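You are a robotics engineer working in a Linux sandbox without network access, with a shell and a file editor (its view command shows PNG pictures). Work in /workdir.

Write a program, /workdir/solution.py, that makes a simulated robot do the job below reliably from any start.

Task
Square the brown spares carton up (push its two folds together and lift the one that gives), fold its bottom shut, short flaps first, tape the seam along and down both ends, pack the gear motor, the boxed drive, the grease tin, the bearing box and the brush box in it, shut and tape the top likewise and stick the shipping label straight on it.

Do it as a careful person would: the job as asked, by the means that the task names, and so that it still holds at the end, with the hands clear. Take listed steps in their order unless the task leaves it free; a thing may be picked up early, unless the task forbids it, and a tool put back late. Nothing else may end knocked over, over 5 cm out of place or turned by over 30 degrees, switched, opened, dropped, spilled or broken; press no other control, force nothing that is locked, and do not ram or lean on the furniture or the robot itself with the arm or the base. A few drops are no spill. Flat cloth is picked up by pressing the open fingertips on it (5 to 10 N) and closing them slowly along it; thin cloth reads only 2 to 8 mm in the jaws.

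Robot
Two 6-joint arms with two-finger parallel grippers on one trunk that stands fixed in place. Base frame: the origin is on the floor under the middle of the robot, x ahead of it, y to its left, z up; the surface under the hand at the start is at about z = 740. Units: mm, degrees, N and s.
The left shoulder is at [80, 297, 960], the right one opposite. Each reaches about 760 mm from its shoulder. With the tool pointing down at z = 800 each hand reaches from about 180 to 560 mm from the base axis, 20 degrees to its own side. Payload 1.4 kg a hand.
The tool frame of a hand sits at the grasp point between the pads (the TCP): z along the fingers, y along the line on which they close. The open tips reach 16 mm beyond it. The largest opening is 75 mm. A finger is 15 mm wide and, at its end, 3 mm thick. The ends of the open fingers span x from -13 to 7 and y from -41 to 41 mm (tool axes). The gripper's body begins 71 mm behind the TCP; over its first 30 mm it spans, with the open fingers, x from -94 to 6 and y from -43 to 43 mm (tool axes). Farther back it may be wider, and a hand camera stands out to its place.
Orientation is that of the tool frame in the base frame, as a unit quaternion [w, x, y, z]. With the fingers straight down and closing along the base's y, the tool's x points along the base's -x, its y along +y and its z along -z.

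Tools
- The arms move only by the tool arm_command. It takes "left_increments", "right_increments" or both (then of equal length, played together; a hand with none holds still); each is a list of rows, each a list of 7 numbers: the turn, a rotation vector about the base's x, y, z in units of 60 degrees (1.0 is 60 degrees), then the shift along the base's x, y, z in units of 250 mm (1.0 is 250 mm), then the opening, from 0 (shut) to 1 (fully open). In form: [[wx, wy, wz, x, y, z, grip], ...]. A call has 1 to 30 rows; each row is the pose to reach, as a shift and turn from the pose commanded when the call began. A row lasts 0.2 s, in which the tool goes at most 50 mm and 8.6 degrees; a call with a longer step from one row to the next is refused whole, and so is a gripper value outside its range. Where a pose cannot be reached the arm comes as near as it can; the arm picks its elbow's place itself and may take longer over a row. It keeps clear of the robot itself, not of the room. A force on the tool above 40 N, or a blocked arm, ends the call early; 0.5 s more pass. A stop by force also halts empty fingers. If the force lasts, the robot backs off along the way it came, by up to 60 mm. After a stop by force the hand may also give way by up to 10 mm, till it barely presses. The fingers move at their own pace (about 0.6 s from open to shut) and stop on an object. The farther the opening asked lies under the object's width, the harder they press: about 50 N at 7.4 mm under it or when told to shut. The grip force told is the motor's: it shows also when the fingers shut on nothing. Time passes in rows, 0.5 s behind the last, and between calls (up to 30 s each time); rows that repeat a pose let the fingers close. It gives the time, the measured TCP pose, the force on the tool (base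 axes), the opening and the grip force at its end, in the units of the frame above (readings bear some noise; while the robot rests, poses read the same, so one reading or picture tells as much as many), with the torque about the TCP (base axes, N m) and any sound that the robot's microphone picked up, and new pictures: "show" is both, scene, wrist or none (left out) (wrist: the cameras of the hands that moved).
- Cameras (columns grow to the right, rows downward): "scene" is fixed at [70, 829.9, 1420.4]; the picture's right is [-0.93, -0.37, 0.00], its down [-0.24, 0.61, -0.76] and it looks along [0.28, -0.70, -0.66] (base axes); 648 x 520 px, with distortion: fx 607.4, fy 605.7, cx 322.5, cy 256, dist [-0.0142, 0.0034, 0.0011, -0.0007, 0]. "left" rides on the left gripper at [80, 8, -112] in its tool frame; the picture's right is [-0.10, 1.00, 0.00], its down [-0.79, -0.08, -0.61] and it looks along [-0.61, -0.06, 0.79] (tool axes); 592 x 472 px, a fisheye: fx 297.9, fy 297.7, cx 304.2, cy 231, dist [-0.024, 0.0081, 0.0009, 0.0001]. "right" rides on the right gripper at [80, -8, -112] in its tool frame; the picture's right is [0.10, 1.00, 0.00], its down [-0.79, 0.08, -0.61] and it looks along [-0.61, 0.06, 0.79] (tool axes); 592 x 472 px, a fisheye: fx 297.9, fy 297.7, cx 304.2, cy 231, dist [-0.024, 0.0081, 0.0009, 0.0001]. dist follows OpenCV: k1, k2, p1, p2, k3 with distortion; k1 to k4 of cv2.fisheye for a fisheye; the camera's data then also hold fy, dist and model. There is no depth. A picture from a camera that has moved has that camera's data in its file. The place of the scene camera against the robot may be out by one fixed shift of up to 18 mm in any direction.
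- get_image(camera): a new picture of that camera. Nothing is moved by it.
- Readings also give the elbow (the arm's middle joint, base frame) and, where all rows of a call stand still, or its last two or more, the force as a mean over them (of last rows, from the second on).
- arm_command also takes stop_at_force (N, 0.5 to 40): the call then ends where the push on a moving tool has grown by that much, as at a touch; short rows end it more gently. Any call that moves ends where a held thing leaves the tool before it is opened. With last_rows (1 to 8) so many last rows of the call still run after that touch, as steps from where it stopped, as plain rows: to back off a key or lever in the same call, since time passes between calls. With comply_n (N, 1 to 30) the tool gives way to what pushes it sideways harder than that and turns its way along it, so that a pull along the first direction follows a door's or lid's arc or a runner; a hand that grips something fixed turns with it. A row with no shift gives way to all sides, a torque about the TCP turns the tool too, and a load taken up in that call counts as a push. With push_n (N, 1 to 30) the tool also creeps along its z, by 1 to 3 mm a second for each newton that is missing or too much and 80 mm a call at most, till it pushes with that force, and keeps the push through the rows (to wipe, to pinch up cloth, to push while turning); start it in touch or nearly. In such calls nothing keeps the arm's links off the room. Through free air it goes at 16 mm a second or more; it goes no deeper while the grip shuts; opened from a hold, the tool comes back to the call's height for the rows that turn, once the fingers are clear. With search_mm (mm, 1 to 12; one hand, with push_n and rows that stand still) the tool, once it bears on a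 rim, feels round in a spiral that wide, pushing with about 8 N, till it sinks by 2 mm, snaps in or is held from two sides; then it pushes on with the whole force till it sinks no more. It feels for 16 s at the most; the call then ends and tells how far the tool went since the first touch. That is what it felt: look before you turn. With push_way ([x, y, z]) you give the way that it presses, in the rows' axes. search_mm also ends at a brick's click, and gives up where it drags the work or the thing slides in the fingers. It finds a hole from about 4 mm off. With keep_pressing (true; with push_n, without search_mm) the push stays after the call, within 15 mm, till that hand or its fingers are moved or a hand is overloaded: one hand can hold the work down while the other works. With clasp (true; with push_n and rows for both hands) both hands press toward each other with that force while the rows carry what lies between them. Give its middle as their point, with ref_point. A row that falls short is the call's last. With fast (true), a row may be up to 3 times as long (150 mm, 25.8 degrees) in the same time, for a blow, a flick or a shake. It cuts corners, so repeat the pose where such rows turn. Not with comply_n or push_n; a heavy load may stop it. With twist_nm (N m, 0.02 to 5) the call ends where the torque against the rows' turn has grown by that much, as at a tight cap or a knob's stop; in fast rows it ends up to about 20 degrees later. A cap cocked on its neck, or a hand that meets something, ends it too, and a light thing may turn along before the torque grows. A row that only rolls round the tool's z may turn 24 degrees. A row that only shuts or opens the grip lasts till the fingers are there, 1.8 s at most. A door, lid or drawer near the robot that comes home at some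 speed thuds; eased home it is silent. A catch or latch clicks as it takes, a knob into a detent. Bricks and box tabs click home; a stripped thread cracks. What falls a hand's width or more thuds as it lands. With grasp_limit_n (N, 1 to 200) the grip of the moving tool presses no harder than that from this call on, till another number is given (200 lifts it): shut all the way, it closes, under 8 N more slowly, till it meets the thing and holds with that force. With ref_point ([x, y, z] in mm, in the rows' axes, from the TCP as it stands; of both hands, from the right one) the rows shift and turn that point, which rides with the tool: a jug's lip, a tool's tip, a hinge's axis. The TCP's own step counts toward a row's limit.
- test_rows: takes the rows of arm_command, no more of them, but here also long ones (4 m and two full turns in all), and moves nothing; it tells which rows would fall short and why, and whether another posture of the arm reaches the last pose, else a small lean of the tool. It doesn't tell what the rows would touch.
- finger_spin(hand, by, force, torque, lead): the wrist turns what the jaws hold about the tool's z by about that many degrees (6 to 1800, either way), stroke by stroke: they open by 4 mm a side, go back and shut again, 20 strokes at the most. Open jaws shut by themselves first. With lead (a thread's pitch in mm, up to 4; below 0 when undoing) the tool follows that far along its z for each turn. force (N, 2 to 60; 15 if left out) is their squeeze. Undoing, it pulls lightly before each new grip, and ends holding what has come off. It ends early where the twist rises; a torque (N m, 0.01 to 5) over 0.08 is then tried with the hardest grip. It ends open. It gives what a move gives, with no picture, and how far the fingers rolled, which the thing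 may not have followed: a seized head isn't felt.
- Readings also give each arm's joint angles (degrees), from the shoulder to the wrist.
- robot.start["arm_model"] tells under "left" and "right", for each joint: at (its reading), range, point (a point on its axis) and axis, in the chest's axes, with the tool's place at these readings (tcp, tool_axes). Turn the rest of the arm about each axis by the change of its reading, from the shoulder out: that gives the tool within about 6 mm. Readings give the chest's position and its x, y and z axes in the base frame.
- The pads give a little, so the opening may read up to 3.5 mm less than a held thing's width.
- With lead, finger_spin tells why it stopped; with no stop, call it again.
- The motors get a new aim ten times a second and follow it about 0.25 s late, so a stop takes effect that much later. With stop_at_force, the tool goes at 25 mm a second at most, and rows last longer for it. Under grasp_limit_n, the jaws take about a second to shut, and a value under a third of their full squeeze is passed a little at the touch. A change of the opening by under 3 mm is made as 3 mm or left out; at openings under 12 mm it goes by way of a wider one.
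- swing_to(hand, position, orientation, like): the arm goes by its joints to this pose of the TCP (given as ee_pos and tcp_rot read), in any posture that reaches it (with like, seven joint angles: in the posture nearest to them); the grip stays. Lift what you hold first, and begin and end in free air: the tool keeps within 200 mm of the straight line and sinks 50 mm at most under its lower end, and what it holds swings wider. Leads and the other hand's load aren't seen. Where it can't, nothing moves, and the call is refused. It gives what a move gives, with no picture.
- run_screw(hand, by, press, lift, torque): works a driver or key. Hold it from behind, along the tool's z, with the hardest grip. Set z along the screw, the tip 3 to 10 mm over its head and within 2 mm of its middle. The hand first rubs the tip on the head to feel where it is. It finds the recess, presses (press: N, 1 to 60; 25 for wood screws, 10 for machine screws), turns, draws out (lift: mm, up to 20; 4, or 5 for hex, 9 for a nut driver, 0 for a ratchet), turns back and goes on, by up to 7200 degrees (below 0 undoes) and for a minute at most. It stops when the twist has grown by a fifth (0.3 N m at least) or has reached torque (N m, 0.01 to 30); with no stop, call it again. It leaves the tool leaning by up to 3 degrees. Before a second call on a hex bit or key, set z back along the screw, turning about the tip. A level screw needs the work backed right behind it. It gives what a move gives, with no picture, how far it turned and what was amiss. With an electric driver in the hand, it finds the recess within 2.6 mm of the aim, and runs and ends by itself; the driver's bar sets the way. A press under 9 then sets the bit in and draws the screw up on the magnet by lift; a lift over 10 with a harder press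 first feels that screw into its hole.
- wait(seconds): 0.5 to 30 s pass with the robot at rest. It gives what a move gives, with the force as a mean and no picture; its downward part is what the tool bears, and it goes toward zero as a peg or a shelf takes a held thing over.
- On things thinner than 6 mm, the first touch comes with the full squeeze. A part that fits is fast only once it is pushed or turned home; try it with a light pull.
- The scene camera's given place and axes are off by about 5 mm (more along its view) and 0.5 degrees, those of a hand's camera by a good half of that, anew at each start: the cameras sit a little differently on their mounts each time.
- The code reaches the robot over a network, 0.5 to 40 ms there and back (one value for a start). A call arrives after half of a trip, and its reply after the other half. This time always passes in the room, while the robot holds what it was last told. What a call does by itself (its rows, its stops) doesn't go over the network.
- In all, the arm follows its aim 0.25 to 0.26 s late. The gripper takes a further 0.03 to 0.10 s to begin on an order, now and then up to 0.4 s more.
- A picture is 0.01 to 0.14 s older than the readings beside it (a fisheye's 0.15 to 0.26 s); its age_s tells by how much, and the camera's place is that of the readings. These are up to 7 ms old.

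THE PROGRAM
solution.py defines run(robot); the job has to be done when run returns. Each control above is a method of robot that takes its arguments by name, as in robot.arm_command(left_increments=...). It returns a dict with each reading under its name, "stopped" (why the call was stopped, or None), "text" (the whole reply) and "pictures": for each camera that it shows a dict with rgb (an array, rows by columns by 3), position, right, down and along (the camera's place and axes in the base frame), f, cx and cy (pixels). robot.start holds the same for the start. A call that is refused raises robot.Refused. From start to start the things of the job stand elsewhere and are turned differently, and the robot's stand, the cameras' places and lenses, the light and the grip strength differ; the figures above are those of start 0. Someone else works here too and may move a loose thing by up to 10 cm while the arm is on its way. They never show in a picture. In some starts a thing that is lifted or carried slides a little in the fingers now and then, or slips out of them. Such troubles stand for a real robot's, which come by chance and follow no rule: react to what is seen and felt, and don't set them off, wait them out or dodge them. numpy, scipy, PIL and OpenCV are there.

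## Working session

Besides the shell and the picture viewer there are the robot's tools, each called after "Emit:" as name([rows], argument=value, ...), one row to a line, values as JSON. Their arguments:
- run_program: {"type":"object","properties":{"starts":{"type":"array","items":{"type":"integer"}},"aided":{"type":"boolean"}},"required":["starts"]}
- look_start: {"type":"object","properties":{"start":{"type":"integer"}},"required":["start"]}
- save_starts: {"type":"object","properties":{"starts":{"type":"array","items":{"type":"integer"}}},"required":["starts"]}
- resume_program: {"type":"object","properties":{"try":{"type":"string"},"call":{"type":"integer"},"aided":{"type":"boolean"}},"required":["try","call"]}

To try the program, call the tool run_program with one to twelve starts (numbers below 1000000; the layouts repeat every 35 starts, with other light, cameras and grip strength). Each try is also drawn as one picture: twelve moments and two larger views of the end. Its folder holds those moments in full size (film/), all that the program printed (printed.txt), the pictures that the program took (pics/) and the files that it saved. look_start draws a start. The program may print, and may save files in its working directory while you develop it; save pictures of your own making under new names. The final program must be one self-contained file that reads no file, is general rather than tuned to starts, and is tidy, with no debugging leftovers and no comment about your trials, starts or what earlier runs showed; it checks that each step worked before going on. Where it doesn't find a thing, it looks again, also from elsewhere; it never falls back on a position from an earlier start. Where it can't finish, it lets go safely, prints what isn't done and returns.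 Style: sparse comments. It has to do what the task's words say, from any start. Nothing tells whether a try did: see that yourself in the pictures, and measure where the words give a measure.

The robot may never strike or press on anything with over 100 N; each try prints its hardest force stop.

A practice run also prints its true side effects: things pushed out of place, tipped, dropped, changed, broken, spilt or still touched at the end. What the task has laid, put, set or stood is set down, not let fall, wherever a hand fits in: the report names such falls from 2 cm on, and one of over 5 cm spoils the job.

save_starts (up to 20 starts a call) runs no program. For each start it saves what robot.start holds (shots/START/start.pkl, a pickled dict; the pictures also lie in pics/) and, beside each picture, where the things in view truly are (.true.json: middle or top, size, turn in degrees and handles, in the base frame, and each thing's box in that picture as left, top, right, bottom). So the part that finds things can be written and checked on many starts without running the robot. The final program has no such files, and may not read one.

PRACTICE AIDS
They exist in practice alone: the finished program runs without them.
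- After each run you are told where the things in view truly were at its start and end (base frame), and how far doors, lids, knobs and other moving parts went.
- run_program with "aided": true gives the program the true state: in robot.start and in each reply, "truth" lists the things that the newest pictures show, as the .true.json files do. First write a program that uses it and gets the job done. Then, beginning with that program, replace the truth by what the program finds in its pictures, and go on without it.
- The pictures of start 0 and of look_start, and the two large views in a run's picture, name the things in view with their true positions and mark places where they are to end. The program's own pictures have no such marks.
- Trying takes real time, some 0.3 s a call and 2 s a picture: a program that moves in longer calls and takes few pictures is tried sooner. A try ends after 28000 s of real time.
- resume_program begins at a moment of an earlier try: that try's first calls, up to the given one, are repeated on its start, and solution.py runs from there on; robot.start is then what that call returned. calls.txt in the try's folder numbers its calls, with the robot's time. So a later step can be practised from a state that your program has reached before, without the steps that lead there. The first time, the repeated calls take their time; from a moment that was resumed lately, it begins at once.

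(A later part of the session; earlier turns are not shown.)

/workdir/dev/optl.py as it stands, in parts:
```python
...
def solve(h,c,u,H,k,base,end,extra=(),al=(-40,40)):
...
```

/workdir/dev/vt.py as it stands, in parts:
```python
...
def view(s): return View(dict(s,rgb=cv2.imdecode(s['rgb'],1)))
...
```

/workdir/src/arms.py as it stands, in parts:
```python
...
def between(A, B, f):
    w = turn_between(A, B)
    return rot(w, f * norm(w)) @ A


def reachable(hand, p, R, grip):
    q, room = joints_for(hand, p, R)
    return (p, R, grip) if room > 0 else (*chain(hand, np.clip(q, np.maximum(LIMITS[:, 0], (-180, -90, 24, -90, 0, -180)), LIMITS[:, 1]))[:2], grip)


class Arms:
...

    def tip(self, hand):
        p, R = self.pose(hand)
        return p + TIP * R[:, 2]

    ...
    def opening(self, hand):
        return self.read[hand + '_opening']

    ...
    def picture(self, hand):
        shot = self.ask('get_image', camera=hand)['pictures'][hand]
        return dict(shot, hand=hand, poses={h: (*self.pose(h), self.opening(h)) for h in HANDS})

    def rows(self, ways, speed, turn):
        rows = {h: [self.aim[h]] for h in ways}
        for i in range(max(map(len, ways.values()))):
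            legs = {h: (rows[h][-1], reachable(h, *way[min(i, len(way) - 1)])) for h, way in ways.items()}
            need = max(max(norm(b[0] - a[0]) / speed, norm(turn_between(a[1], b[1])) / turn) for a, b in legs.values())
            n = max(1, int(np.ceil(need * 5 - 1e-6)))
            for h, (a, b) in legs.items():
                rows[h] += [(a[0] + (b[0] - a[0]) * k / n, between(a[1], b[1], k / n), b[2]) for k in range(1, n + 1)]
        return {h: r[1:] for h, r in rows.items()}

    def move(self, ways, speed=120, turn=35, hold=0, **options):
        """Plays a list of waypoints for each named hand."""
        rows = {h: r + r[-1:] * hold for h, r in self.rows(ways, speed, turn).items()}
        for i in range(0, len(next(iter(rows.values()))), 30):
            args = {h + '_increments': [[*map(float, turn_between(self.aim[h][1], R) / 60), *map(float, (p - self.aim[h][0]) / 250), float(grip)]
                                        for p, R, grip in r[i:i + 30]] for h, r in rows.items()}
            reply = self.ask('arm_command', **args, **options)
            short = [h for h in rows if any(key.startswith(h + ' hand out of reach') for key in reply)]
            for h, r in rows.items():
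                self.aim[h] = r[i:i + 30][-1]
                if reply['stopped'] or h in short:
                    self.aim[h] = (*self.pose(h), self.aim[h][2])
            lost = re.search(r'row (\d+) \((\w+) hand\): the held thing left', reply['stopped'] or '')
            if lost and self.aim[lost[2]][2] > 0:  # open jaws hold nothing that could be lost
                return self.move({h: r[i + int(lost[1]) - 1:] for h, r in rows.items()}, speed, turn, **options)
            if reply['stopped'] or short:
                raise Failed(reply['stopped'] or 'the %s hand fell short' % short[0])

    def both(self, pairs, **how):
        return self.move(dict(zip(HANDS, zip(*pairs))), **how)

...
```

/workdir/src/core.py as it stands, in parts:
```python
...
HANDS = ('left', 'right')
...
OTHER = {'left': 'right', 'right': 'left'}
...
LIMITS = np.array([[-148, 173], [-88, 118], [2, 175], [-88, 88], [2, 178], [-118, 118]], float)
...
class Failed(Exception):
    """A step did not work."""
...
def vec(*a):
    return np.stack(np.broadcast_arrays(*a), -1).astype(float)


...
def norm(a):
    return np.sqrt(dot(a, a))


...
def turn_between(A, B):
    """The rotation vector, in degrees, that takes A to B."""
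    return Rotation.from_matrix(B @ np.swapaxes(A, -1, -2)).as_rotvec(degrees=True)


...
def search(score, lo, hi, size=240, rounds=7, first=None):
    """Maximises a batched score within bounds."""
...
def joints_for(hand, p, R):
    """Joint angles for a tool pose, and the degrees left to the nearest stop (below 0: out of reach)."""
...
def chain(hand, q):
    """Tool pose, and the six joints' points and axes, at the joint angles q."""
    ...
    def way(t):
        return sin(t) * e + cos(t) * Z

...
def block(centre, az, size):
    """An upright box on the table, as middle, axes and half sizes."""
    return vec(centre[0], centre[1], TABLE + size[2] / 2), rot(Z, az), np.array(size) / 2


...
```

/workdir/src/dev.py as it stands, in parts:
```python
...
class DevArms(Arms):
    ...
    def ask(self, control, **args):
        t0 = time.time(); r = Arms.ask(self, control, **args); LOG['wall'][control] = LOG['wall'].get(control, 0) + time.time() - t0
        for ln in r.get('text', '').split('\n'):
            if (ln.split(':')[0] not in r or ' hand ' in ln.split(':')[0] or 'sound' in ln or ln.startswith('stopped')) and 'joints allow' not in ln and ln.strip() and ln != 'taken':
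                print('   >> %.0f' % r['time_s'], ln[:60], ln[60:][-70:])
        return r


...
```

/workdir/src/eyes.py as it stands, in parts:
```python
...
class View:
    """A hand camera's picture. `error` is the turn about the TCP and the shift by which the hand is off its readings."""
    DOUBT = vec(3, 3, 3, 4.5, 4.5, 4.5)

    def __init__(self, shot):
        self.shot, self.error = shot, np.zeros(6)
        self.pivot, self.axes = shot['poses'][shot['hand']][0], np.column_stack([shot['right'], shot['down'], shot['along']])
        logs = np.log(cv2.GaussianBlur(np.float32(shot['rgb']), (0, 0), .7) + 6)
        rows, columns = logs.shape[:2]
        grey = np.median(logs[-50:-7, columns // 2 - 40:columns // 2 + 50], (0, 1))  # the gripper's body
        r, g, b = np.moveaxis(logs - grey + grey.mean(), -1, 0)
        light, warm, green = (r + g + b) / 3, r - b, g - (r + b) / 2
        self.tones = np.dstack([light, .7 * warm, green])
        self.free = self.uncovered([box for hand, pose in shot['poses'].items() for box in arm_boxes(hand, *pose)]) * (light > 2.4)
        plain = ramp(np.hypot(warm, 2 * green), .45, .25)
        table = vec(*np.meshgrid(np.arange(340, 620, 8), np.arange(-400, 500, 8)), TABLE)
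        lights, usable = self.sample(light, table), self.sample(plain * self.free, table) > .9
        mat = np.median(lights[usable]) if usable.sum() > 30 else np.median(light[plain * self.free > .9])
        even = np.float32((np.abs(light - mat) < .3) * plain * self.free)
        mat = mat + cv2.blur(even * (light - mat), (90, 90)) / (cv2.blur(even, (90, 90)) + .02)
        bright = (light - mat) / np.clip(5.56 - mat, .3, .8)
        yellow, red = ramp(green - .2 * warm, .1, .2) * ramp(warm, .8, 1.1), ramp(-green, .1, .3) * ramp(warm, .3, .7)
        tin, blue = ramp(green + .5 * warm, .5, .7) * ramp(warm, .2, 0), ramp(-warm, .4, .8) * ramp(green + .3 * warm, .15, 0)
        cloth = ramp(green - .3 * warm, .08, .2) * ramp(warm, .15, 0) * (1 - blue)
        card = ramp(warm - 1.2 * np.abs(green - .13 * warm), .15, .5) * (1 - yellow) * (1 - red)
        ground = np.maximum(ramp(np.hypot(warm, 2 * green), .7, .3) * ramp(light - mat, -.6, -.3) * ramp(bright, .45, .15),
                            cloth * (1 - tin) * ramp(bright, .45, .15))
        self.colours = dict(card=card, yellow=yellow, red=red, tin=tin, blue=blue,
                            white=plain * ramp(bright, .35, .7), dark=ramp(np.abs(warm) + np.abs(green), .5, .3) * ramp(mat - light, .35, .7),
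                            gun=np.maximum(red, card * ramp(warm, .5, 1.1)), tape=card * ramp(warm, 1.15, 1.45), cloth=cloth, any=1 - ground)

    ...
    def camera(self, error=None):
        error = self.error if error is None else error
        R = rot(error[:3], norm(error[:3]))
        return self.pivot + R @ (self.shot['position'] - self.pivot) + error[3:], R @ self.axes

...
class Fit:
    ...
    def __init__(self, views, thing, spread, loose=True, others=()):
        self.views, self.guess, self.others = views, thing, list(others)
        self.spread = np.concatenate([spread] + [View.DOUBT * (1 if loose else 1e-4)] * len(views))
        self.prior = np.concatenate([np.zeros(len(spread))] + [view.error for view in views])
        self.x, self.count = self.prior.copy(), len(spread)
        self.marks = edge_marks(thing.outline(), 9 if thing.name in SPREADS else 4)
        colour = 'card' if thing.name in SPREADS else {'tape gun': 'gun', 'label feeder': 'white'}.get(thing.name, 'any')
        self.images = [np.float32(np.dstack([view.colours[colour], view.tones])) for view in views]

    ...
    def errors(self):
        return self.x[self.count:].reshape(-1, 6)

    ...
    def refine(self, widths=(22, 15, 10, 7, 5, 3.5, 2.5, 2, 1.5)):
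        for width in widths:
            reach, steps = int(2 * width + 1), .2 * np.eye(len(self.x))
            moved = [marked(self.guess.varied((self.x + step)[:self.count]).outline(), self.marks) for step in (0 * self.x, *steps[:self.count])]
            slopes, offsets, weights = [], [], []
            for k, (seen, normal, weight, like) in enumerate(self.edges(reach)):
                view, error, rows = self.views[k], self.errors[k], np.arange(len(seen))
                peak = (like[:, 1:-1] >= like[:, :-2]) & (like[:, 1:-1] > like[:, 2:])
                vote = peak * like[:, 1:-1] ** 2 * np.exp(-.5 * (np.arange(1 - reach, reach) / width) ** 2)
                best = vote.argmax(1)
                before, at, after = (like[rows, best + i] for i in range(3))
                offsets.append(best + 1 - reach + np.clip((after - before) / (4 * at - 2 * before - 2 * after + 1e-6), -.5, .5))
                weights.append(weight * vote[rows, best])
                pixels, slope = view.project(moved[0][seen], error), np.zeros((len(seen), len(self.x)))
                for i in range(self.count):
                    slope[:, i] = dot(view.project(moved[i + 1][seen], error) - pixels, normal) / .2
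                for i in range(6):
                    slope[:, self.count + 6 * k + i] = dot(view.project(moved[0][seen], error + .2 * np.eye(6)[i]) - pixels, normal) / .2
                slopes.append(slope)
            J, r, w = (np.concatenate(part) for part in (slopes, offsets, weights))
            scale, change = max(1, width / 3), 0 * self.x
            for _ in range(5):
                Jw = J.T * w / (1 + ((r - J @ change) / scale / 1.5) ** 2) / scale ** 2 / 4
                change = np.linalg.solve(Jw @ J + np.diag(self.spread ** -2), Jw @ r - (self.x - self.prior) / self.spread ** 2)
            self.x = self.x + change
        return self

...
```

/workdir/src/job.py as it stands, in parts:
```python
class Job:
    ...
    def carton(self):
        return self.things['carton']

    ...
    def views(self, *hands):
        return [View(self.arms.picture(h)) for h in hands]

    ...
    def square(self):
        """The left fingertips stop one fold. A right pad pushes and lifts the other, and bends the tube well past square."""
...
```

```bash
cd /workdir; cat src/dev.py src/mk.py; cat dev/vt.py; cat /tmp/f.py; cat dev/dry.py
```

```text
import pickle, base64, json, sys, time
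import builtins
OUT = []
def print(*a, end='\n', loud=False):
    OUT.append(' '.join(map(str, a)) + end)
    if loud: builtins.print(*a)
np.set_printoptions(precision=1, suppress=True, linewidth=200)
PARTS = {'left wall': ((-116.7,0,0), None), 'right wall': ((116.7,0,0), None), 'back wall': ((0,0,81.7), None), 'carton': ((0,0,-81.7), None)}
for e_, s_ in (('bottom', -1), ('top', 1)):
    PARTS.update({'left %s flap' % e_: ((-116.7,46.7*s_,0), (0,0,-s_)), 'right %s flap' % e_: ((116.7,46.7*s_,0), (0,0,s_)),
                  'front %s flap' % e_: ((0,50.5*s_,-81.7), (s_,0,0)), 'back %s flap' % e_: ((0,50.5*s_,81.7), (-s_,0,0))})
def merged(shots):
    return {t['name'].replace('brown spares ', '').replace('carton ', '').replace('red ', ''): t for s in shots for t in s['truth'] or []}
def cpose(t):
    M, W = [], []
    for k, v in t.items():
        if k in PARTS:
            p, a = PARTS[k]
            if a is None: M.append(p); W.append(v['centre'])
            else:
                for s in (-50, 50): M.append(vec(*p) + s * vec(*a)); W.append(vec(*v['pivot']) + s * vec(*v['axis']))
    M, W = np.array(M, float), np.array(W, float)
    if len(M) < 3: return None
    R = Rotation.align_vectors(W - W.mean(0), M - M.mean(0))[0].as_matrix()
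    return W.mean(0) - R @ M.mean(0), R
def true_thing(name, t):
    az = t['yaw'] + (0 if name == 'tape gun' else 90)
    return Thing(name, t['centre'], wrap(az, 180) if name != 'tape gun' else az)
def true_flat(t):
    k = next(k for k in ('left wall', 'back wall', 'right wall') if k in t); az = azimuth(-vec(*t[k]['axis']))
    if 'carton' in t: az = t['carton']['yaw'] + 90
    return Thing('flat carton', vec(*t[k]['centre']) - {'l': 116, 'b': -79.5, 'r': -115.5}[k[0]] * heading(az + 90), az)
def true_carton(t, old):
    c, A = cpose(t); end = 'top' if A[2, 1] > 0 else 'bottom'
    az = old.az + wrap(azimuth(A[:, 0]) - old.az, 180)
    new = Carton(c, az, old.hinge, old.flaps)
    for name, way in (('left', -A[:, 0]), ('right', A[:, 0]), ('front', -A[:, 2]), ('back', A[:, 2])):
        if '%s %s flap' % (name, end) in t: new.flaps[new.facing(way)] = t['%s %s flap' % (name, end)]['now']
    return new
def describe(t):
    r = cpose(t)
    if r is None: return 'unseen'
    c, A = r; w = [v['now'] for k, v in t.items() if k.endswith('t wall')][:1]
    fl = ' '.join('%s=%d' % (''.join(x[0] for x in k.split()[:2]), v['now']) for k, v in sorted(t.items()) if 'flap' in k and abs(v['now']) > 2)
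    return 'c%s az%.0f tip%.0f lean%.0f w%s %s' % (np.round(c), wrap(azimuth(A[:, 2]) + 45, 180) + 45, np.degrees(np.arccos(np.clip(-A[2, 1], -1, 1))), np.degrees(np.arcsin(A[2, 2])), w, fl)


class DevArms(Arms):
    def picture(self, hand):
        s = Arms.picture(self, hand); s['truth'] = self.read.get('truth'); s['time'] = self.read['time_s']; s['tag'] = LOG['tag']
        LOG['shots'].append(dict(s, rgb=cv2.imencode('.png', s['rgb'])[1], belief=pickle.dumps(plain(LOG['job']))))
        return s
    def ask(self, control, **args):
        t0 = time.time(); r = Arms.ask(self, control, **args); LOG['wall'][control] = LOG['wall'].get(control, 0) + time.time() - t0
        for ln in r.get('text', '').split('\n'):
            if (ln.split(':')[0] not in r or ' hand ' in ln.split(':')[0] or 'sound' in ln or ln.startswith('stopped')) and 'joints allow' not in ln and ln.strip() and ln != 'taken':
                print('   >> %.0f' % r['time_s'], ln[:60], ln[60:][-70:])
        return r


def plain(job):
    def pack(v):
        if isinstance(v, Thing): return ('#', type(v).__name__, dict(vars(v)))
        if isinstance(v, list): return [pack(x) for x in v]
        return {k: pack(x) for k, x in v.items()} if isinstance(v, dict) else v
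    return pack({k: v for k, v in vars(job).items() if k != 'arms'})
def unpack(v):
    if isinstance(v, tuple) and len(v) == 3 and isinstance(v[0], str) and v[0] == '#':
        o = object.__new__(globals()[v[1]]); o.__dict__.update(v[2]); return o
    if isinstance(v, list): return [unpack(x) for x in v]
    return {k: unpack(x) for k, x in v.items()} if isinstance(v, dict) else v
LOG = dict(shots=[], marks=[], tag='', wall={}, step='')


class Dev(Job):
    def __init__(self, robot):
        Job.__init__(self, robot); self.arms = DevArms(robot); LOG['job'] = self
    def note(self, *a):
        print(' ', *[np.round(x, 1) if isinstance(x, float) else x for x in a])
    def watch(self, tag='', cam='scene'):
        if not WATCH: return
        t = merged([dict(truth=self.arms.ask('get_image', camera=cam).get('truth')) if cam == 'scene' else self.arms.picture(cam)])
        if cam == 'right' and 'handles' in t.get('tape gun', {}):
            g = t['tape gun']; p, R = self.arms.pose('right'); G = R @ self.gun_grip.T
            print('  ~', tag, 'gun in hand: centre', (vec(*g['centre']) - p) @ G + HANDLE - 29 * Z, 'handle', (vec(*g['handles'][0]) - p) @ G + HANDLE - vec(-93.4, -17, 29), self.arms.opening('right'), self.arms.read['right_finger_force']); return t
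        print('  ~', tag, describe(t), *[('%s%s' % (h[0], np.round(self.arms.pose(h)[0] - self.arms.aim[h][0]))) for h in HANDS])
        return t
    def views(self, *hands):
        LOG['tag'] = sys._getframe(1).f_code.co_name + '/' + sys._getframe(2).f_code.co_name
        return Job.views(self, *hands)
    def survey(self):
        Job.survey(self); t = merged(LOG['shots'])
        if t: print('  corner', self.corner[:2], *[compare(v, t) for v in self.things.values()])
    def update_carton(self, views):
        g = self.carton; fit = Job.update_carton(self, views); t = merged([v.shot for v in views]); c = self.carton
        print('  seen' if fit else '  UNSEEN', 'moved', np.round(c.centre - g.centre)[:2], round(c.az - g.az), compare(c, t), 'sh%.0f' % getattr(c, 'shear', 0), np.round(getattr(c, 'flaps', [])), '|', describe(t))
        if 'label' in LOG['step'] and 'shipping label' in t and cpose(t):
            T = true_carton(t, c); print('    label', (vec(*t['shipping label']['centre']) - T.centre) @ rot(Z, T.az), t['shipping label']['yaw'] + 90 - T.az, t['shipping label']['foot_top_z'])
        if 'pack' in LOG['step'] and self.packed and self.packed[-1].name in t and cpose(t):
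            k = self.packed[-1]; T = true_carton(t, c)
            print('    ', k.name, np.round((vec(*t[k.name]['centre']) - T.centre) @ rot(Z, T.az - 90)), t[k.name]['yaw'], 'plan', np.round((k.centre - g.centre) @ rot(Z, g.az - 90))[:2], {a: v for a, v in t[k.name].items() if 'tilt' in a or 'lean' in a})
        return fit
    def spot(self, name, views, *a):
        g = self.things[name]; ok = Job.spot(self, name, views, *a); c = self.things[name]
        print('  spot' if ok else '  UNSPOTTED', 'moved', np.round(c.centre - g.centre)[:2], round(c.az - g.az), compare(c, merged([v.shot for v in views])))
        return ok
    def aim_gun(self):
        seen = Job.aim_gun(self); t = merged(LOG['shots'][-1:]); g = t.get('tape gun', {}); G = self.arms.pose('right')[1] @ self.gun_grip.T; err = None
        if 'handles' in g:
            d = unit(vec(*g['handles'][0]) - vec(*g['centre'])); e = unit(G @ vec(-93.4, -17, 0))
            T = rot(np.cross(e, d), np.degrees(np.arccos(e @ d))) @ G; c = self.carton; A = rot(Z, c.az); now = cpose(t)
            err = (vec(*g['centre']) + T @ vec(141, -50, 0) - self.roller() + ((c.centre - now[0]) * (1, 1, 0) if now else 0)) @ A
        print('  aim', seen, 'true', err); return seen


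def compare(c, t):
    try:
        if c.name == 'label feeder': l = t['shipping label']; T = true_thing(c.name, dict(l, centre=vec(*l['centre']) + 26 * heading(l['yaw'] + 90)))
        elif c.name == 'flat carton': T = true_flat(t)
        elif c.name == 'carton': T = true_carton(t, c)
        elif c.name == 'tube': p, A = cpose(t); T = Thing('tube', p, azimuth(A[:, 1]))
        elif c.name == 'lying carton': p, A = cpose(t); T = Thing('tube', p + 38.5 * A[:, 1], azimuth(-A[:, 1]))
        else: T = true_thing(c.name, t[c.name])
    except Exception: return c.name[:4] + '?'
    return '%s(%d,%d,%d)' % (c.name[:4], *np.round(c.centre - T.centre)[:2], round(wrap(c.az - T.az, min(180, LOOKS.get(c.name, (0, 0, 180))[2]))))


def NOTE(*a):
    if a[0] != 'find' or a[2] < .5 or a[3] < .3: print('   ', *['%.2f' % x if isinstance(x, (float, np.floating)) else x for x in a], end=';')


def run(robot):
    job = Dev(robot); first = 0
    if RESUME:
        first, state, job.arms.aim = pickle.loads(base64.b64decode(RESUME)); job.__dict__.update(unpack(state))
    try:
        for k, (name, step) in enumerate(job.steps()):
            if first <= k < LAST:
                LOG["tag"] = LOG["step"] = name; print('[%d] %s t=%.0f' % (k, name, job.arms.read['time_s'])); step()
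                LOG['marks'].append((k + 1, job.arms.read['time_s'], pickle.dumps((k + 1, plain(job), job.arms.aim))))
    except Failed as e:
        import traceback; print('FAILED', LOG['step'], str(e)[:110], [f.name + ':%d' % f.lineno for f in traceback.extract_tb(e.__traceback__)][1:4], loud=True)
    finally:
        print('wall', {k: round(v) for k, v in LOG['wall'].items()}, 'cpu %.0f' % time.process_time())
        open('log.txt', 'w').write(''.join(OUT))
        pickle.dump({k: v for k, v in LOG.items() if k != 'job'}, open('log.pkl', 'wb'))
#!/usr/bin/env python3
# mk.py [-r RUN STEP] [-l LAST] [-w] [extra.py]: builds the practice solution.py
import sys,glob,pickle,base64,os,py_compile
os.chdir('/workdir/src'); a=sys.argv[1:]; res=''; last=99
if '-r' in a:
    i=a.index('-r'); d=sorted(glob.glob('/workdir/runs/%s*'%a[i+1]))[0]; m=[m for m in pickle.load(open(d+'/log.pkl','rb'))['marks'] if m[0]==int(a[i+2])][0]
    res=base64.b64encode(m[2]).decode(); print(d.split('/')[-1],'call',[l.split()[0] for l in open(d+'/calls.txt') if l.split()[0].isdigit() and abs(float(l.split()[1])-m[1])<.06][-1])
if '-l' in a: last=int(a[a.index('-l')+1])
fs=[f for f in ('core.py','arms.py','world.py','eyes.py','job.py','dev.py') if os.path.exists(f)]+[f for f in a if f.endswith('.py')]
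open('/workdir/solution.py','w').write(''.join(open(f).read() for f in fs)+'\nRESUME=%r\nLAST=%d\nWATCH=%r\n'%(res,last,'-w' in a))
py_compile.compile('/workdir/solution.py',doraise=True)
import os; os.environ['OMP_NUM_THREADS']=os.environ['OPENBLAS_NUM_THREADS']='1'
import glob,pickle,time,sys
for f in ('core','arms','world','eyes','job','dev'): exec(open('/workdir/src/%s.py'%f).read())
cv2.setNumThreads(1)
def view(s): return View(dict(s,rgb=cv2.imdecode(s['rgb'],1)))
def shots(run,tag=None):
    return [s for d in sorted(glob.glob('/workdir/runs/%s'%run+('' if '_' in run else '*')+'/log.pkl')) for s in pickle.load(open(d,'rb'))['shots'] if tag in (None,s['tag'])]
def belief(s):
    b=unpack(pickle.loads(s['belief']))
    for t in b['things'].values():
        if isinstance(t,Carton) and not hasattr(t,'shear'): t.shear=0.
    return b
def draw(fits,k=1,crop=None):
    ims={}
    for f in fits:
        P=marked(f.thing.outline(),f.marks)
        for v,e,(seen,n,w,like) in zip(f.views,f.errors,f.edges(1)):
            im=ims.setdefault(id(v),cv2.resize(np.uint8(v.shot['rgb'][...,::-1]*(.6+.4*v.free[...,None])),None,fx=k,fy=k,interpolation=cv2.INTER_CUBIC if k>=1 else cv2.INTER_AREA))
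            for p,l in zip(v.project(P[seen],e),like.max(1)): cv2.circle(im,tuple(np.int32(((p+.5)*k-.5)*8)),8,(255,255,0) if l>.45 else (0,0,255),-1,8,3)
    return [np.ascontiguousarray(im[::-1,::-1]) for im in ims.values()]
def sheet(ims,c,name='/tmp/m.png'):
    ims=list(ims)
    while len(ims)%c: ims.append(ims[0]*0)
    cv2.imwrite(name,np.vstack([np.hstack(ims[i:i+c]) for i in range(0,len(ims),c)]))
print=builtins.print
exec(open('/workdir/dev/vt.py').read())
for r in ('102_start13','102_start1','102_start0'):
  D=pickle.load(open('/tmp/err_%s.pkl'%r,'rb'))
  for h in HANDS:
    S=[d for d in D if d[2]==h and d[5]>.8]
    for model in ('joints','joints+tool','wrist about tcp'):
        A=[];b=[]
        for _,k,_,q,e,sh,p,R in S:
            _,_,pts,ax=chain(h,q)
            J=np.vstack([ax.T,np.cross(ax,p-pts).T*np.pi/180])
            if model=='wrist about tcp': J=np.hstack([J,np.vstack([ax.T,0*ax.T])[:,3:]])
            if model=='joints+tool': J=np.hstack([J,np.vstack([0*R,R])/1.0])
            # weigh by what the camera sees: error at a point 250 mm ahead
            tgt=R@vec(80,0,-112)+R@vec(-.3,0,.95)*330
            T=np.block([[EYE*2.5,0*EYE],[np.cross(tgt,EYE)*np.pi/180,EYE]])
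            T=np.vstack([T,np.hstack([0*EYE,EYE*.3])])
            A.append(T@J); b.append(T@e)
        A=np.vstack(A); b=np.concatenate(b); n=A.shape[1]
        pr=np.array([1.5]*3+[3]*3+[5]*(n-6))
        x=np.linalg.solve(A.T@A/4+np.diag(pr**-2.),A.T@b/4); res=(b-A@x).reshape(-1,9)
        print(r,h,len(S),model,x,'rms before',np.sqrt((b.reshape(-1,9)**2).mean(0))[:6],'after',np.sqrt((res**2).mean(0))[:6])
# dry run with an ideal robot; the carton is where the program believes it. dry.py START...
import os; os.environ['OMP_NUM_THREADS']=os.environ['OPENBLAS_NUM_THREADS']='1'
import sys,pickle,json,glob,time,numpy as np,importlib.util
from scipy.spatial.transform import Rotation as Rot
import types; m=types.ModuleType('sol'); sys.modules['sol']=m; exec(compile(open('/workdir/solution.py').read().replace('*tips())) > 14','*tips())) > -999'),'/workdir/solution.py','exec'),m.__dict__)
def truth(n):
    o={}
    for f in glob.glob('/workdir/shots/%d/pics/*.true.json'%n):
        for t in json.load(open(f))['things']: o[t['name']]=t
    f='/workdir/data/survey%d.pkl'%n
    if os.path.exists(f):
        for s in pickle.load(open(f,'rb')):
            for t in s['truth']: o[t['name']]=t
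    if 'label feeder' not in o:
        l=o['shipping label']; o['label feeder']=dict(l,name='label feeder',centre=list(np.array(l['centre'])+26*m.heading(l['yaw']+90)))
    if 'brown spares carton' not in o:
        l=o['brown spares carton inside top']; o['brown spares carton']=dict(l,name='brown spares carton',centre=list(np.array(l['centre'])+45*m.heading(l['yaw']+90)))
    if 'red tape gun' not in o:
        c=o['brown spares carton']; print('gun guessed'); o['red tape gun']=dict(name='red tape gun',centre=[c['centre'][0]+60,c['centre'][1]-390,0],yaw=10)
    return list(o.values())
class R:
    Refused=RuntimeError
    def __init__(s,n):
        s.start=pickle.load(open('/workdir/shots/%d/start.pkl'%n,'rb')); s.s=dict(s.start); s.s.update(text='',stopped=None,truth=truth(n)); s.low={}; s.n=n
        s.s['pictures']={k:dict(rgb=np.zeros((4,4,3),'u1')) for k in ('scene','left','right')}
    def arm_command(s,**k):
        for h in('left','right'):
            r=k.get(h+'_increments')
            if r:
                A=np.vstack([np.zeros(7),r]); assert len(r)<=30
                assert np.linalg.norm(np.diff(A[:,3:6],axis=0),axis=1).max()*250<=50
                q=s.s[h+'_tcp_rot']; Q=Rot.from_rotvec(np.radians(60)*A[:,:3])*Rot.from_quat([*q[1:],q[0]]); P=np.array(s.s[h+'_ee_pos'])+250*A[:,3:6]
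                assert np.degrees((Q[1:]*Q[:-1].inv()).magnitude()).max()<=8.6
                J,room=m.joints_for(h,P,Q.as_matrix()); i=room.argmin(); key=(m.LOG['step'],h)
                if room[i]<2 and room[i]<s.low.get(key,(99,))[0]: s.low[key]=(round(room[i]),P[i].round(),J[i].round())
                Q=Q[-1].as_quat(); s.s[h+'_tcp_rot']=[Q[3],*Q[:3]]; s.s[h+'_ee_pos']=list(P[-1]); s.s[h+'_opening']=max(75*r[-1][6],getattr(s,'held',2.7)); n=len(A)
        s.s['time_s']+=n*.2+.3
        return dict(s.s)
    def get_image(s,camera): return dict(s.s)
    def wait(s,seconds): s.s['time_s']+=seconds; return dict(s.s)
D=m.Dev; m.print=lambda *a,loud=False,**k: print(*a,**k)
m.WATCH=False; m.RESUME=''
if os.path.exists('/workdir/dev/drypatch.py'): exec(open('/workdir/dev/drypatch.py').read())
os.chdir('/tmp')
for n in map(int,sys.argv[1:]):
    print('== start',n); t=time.time(); r=R(n); m.LOG.update(shots=[],marks=[]); m.run(r)
    for k,v in r.low.items(): print('  !! REACH',k,*v)
    print('  sim %.0f s, cpu %.0f s'%(r.s['time_s'],time.time()-t))
```

```bash
cd /workdir/src; cp -r ../src /tmp/src_bak_102; python3 - <<'E'
import re
s=open('arms.py').read()
a=s.index('def reachable'); b=s.index('    def tip(self, hand)')
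s=s[:a]+'''class Calibration:
    """By how much each arm's six joints and its camera's place are off their readings, as learnt from views of the carton."""
    WOBBLE = vec(.7, .7, .7, 2.5, 2.5, 2.5)  # what is left over in a single posture: turn and shift

    def __init__(self):
        self.offsets = np.zeros((2, 9))
        self.doubt = np.diag(np.tile((1.8, 1.2, 1.2, 2.2, 2.2, 2.2, 2, 2, 2), 2) ** 2)

    def true(self, hand, p, R):
        return chain(hand, joints_for(hand, p, R)[0] + self.offsets[HANDS.index(hand), :6])[:2]

    def command(self, hand, p, R, grip):
        q = joints_for(hand, p, R)[0] - self.offsets[HANDS.index(hand), :6]
        return *chain(hand, np.clip(q, LIMITS[:, 0], LIMITS[:, 1]).clip((-180, -90, 24, -90, 0, -180)))[:2], grip

    def placed(self, shot, hand, read):
        """A picture with its camera's true place, and how an error in the offsets would turn and shift the hand."""
        i = HANDS.index(hand)
        p, R, points, axes = chain(hand, joints_for(hand, *read)[0] + self.offsets[i, :6])
        slopes, turn = np.zeros((6, 2, 9)), R @ read[1].T
        slopes[:, i] = np.block([[axes.T, 0 * R], [np.radians(np.cross(axes, p - points).T), R]])
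        return dict(shot, position=p + turn @ (shot['position'] - read[0]) + R @ self.offsets[i, 6:], pivot=p, slopes=slopes.reshape(6, -1),
                    axes=turn @ np.column_stack([shot['right'], shot['down'], shot['along']]), calibration=self)

    def expected(self, views):
        """The covariance of the views' errors."""
        slopes = np.vstack([view.shot['slopes'] for view in views])
        return slopes @ self.doubt @ slopes.T + np.diag(np.tile(self.WOBBLE, len(views)) ** 2)

    def learn(self, fit):
        before, after = self.expected(fit.views), np.linalg.inv(fit.certainty)[fit.count:, fit.count:]
        gain = self.doubt @ np.vstack([view.shot['slopes'] for view in fit.views]).T @ np.linalg.inv(before)
        self.offsets = self.offsets + (gain @ fit.errors.ravel()).reshape(2, 9)
        self.doubt = self.doubt - gain @ (before - after) @ gain.T + .01 * np.eye(18)


class Arms:
    """Moves the arms through waypoints (place, axes, grip) and keeps their readings."""

    def __init__(self, robot):
        self.robot, self.read, self.calibration = robot, dict(robot.start), Calibration()
        self.sent = {h: (*self.reading(h), min(1, self.opening(h) / 75)) for h in HANDS}

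    def reading(self, hand):
        R = Rotation.from_quat(np.roll(self.read[hand + '_tcp_rot'], -1)).as_matrix()
        return np.array(self.read[hand + '_ee_pos'], float), R

    def pose(self, hand):
        return self.calibration.true(hand, *self.reading(hand))

    def aim(self, hand):
        p, R, grip = self.sent[hand]
        return *self.calibration.true(hand, p, R), grip

'''+s[b:]
s=s.replace("return dict(shot, hand=hand, poses=","return dict(self.calibration.placed(shot, hand, self.reading(hand)), hand=hand, poses=")
a=s.index('    def rows('); b=s.index('    def both(')
s=s[:a]+'''    def rows(self, ways, speed, turn):
        rows = {h: [self.sent[h]] for h in ways}
        for i in range(max(map(len, ways.values()))):
            legs = {h: (rows[h][-1], self.calibration.command(h, *way[min(i, len(way) - 1)])) for h, way in ways.items()}
            need = max(max(norm(b[0] - a[0]) / speed, norm(turn_between(a[1], b[1])) / turn) for a, b in legs.values())
            n = max(1, int(np.ceil(need * 5 - 1e-6)))
            for h, (a, b) in legs.items():
                rows[h] += [(a[0] + (b[0] - a[0]) * k / n, between(a[1], b[1], k / n), b[2]) for k in range(1, n + 1)]
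        return {h: r[1:] for h, r in rows.items()}

    def move(self, ways, speed=120, turn=35, hold=0, **options):
        """Plays a list of waypoints for each named hand."""
        rows = {h: r + r[-1:] * hold for h, r in self.rows(ways, speed, turn).items()}
        for i in range(0, len(next(iter(rows.values()))), 30):
            args = {h + '_increments': [[*map(float, turn_between(self.sent[h][1], R) / 60), *map(float, (p - self.sent[h][0]) / 250), float(grip)]
                                        for p, R, grip in r[i:i + 30]] for h, r in rows.items()}
            reply = self.ask('arm_command', **args, **options)
            short = [h for h in rows if any(key.startswith(h + ' hand out of reach') for key in reply)]
            for h, r in rows.items():
                self.sent[h] = r[i:i + 30][-1]
                if reply['stopped'] or h in short:
                    self.sent[h] = (*self.reading(h), self.sent[h][2])
            lost = re.search(r'row (\\d+) \\((\\w+) hand\\): the held thing left', reply['stopped'] or '')
            if lost and self.sent[lost[2]][2] > 0:  # open jaws hold nothing that could be lost
                rest = {h: [(*self.calibration.true(h, p, R), grip) for p, R, grip in r[i + int(lost[1]) - 1:]] for h, r in rows.items()}
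                return self.move(rest, speed, turn, **options)
            if reply['stopped'] or short:
                raise Failed(reply['stopped'] or 'the %s hand fell short' % short[0])

'''+s[b:]
s=re.sub(r'self\.aim\[(OTHER\[hand\]|\w+)\]',r'self.aim(\1)',s)
open('arms.py','w').write(s)

s=open('eyes.py').read()
s=s.replace('''    DOUBT = vec(3, 3, 3, 4.5, 4.5, 4.5)

''','\n')
s=s.replace("        self.pivot, self.axes = shot['poses'][shot['hand']][0], np.column_stack([shot['right'], shot['down'], shot['along']])\n","")
s=s.replace("return self.pivot + R @ (self.shot['position'] - self.pivot) + error[3:], R @ self.axes","return self.shot['pivot'] + R @ (self.shot['position'] - self.shot['pivot']) + error[3:], R @ self.shot['axes']")
s=s.replace("        self.spread = np.concatenate([spread] + [View.DOUBT * (1 if loose else 1e-4)] * len(views))\n",
"        self.trust = np.linalg.inv(block_diag(np.diag(np.square(spread)), views[0].shot['calibration'].expected(views) * (1 if loose else 1e-8)))\n")
s=s.replace("                change = np.linalg.solve(Jw @ J + np.diag(self.spread ** -2), Jw @ r - (self.x - self.prior) / self.spread ** 2)\n",
"                self.certainty = Jw @ J + self.trust\n                change = np.linalg.solve(self.certainty, Jw @ r - self.trust @ (self.x - self.prior))\n")
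open('eyes.py','w').write(s)
s=open('core.py').read()
s=s.replace("from scipy.spatial","from scipy.linalg import block_diag\nfrom scipy.spatial")
open('core.py','w').write(s)
for f in ('job.py','dev.py'):
    s=open(f).read(); s=re.sub(r'arms\.aim\[(\w+)\]',r'arms.aim(\1)',s); open(f,'w').write(s)
E
grep -n "aim\b" *.py | grep -v "aim(" ; cat /tmp/e.py; ls /workdir/runs | tail -12; ls /tmp/err_*
```

```text
dev.py:115:        print('  aim', seen, 'true', err); return seen
dev.py:137:        first, state, job.arms.aim = pickle.loads(base64.b64decode(RESUME)); job.__dict__.update(unpack(state))
dev.py:142:                LOG['marks'].append((k + 1, job.arms.read['time_s'], pickle.dumps((k + 1, plain(job), job.arms.aim))))
exec(open('/workdir/dev/vt.py').read())
NOTE=lambda *a:None
View.DOUBT=vec(6,6,6,20,20,20)
class Scene(Thing):
    def __init__(s,parts): s.name='carton'; s.parts=parts; s.centre=vec(0,0,0); s.az=0
    def outline(s): return s.parts
    def varied(s,x): return s
def true_boxes(t,b):
    c=b['things'].get('carton')
    if c is None or c.name=='flat carton': return true_flat(t).outline()
    p,A=cpose(t); w=[v['now'] for k,v in t.items() if k.endswith('t wall')][0]
    if c.name=='carton':
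        T=true_carton(t,c); return T.outline()
    if c.name=='tube': return Lying('tube',p,azimuth(A[:,1])).outline()
    return Lying('lying carton',p+38.5*A[:,1],azimuth(-A[:,1])).outline()
out=[]
for r in sys.argv[1:]:
    L=shots(r)
    for k,s in enumerate(L):
        if not s['tag'].startswith(('look/see','survey','square')) or not s['truth']: continue
        t=merged([x for x in L if abs(x['time']-s['time'])<.5]); b=belief(s)
        try: parts=true_boxes(t,b)
        except Exception as e: continue
        v=view(s); f=Fit([v],Scene(parts),(1,)).refine((30,22,15,10,7)+FINE+(1.5,))
        h=s['hand']; p,R,_=s['poses'][h]; q=joints_for(h,p,R)[0]
        out.append((r,k,h,q,f.errors[0],f.support()[1],p,R))
        print(r,k,h[0],np.round(q),'err',f.errors[0],'%.2f'%f.support()[1])
pickle.dump(out,open('/tmp/err_%s.pkl'%sys.argv[1],'wb'))
098_start13
098_start2
099_start0
099_start13
099_start2
100_start0
100_start13
101_start0
102_start0
102_start1
102_start13
102_start7
/tmp/err_102_start0.pkl
/tmp/err_102_start1.pkl
/tmp/err_102_start13.pkl
/tmp/err_102_start7.pkl
```

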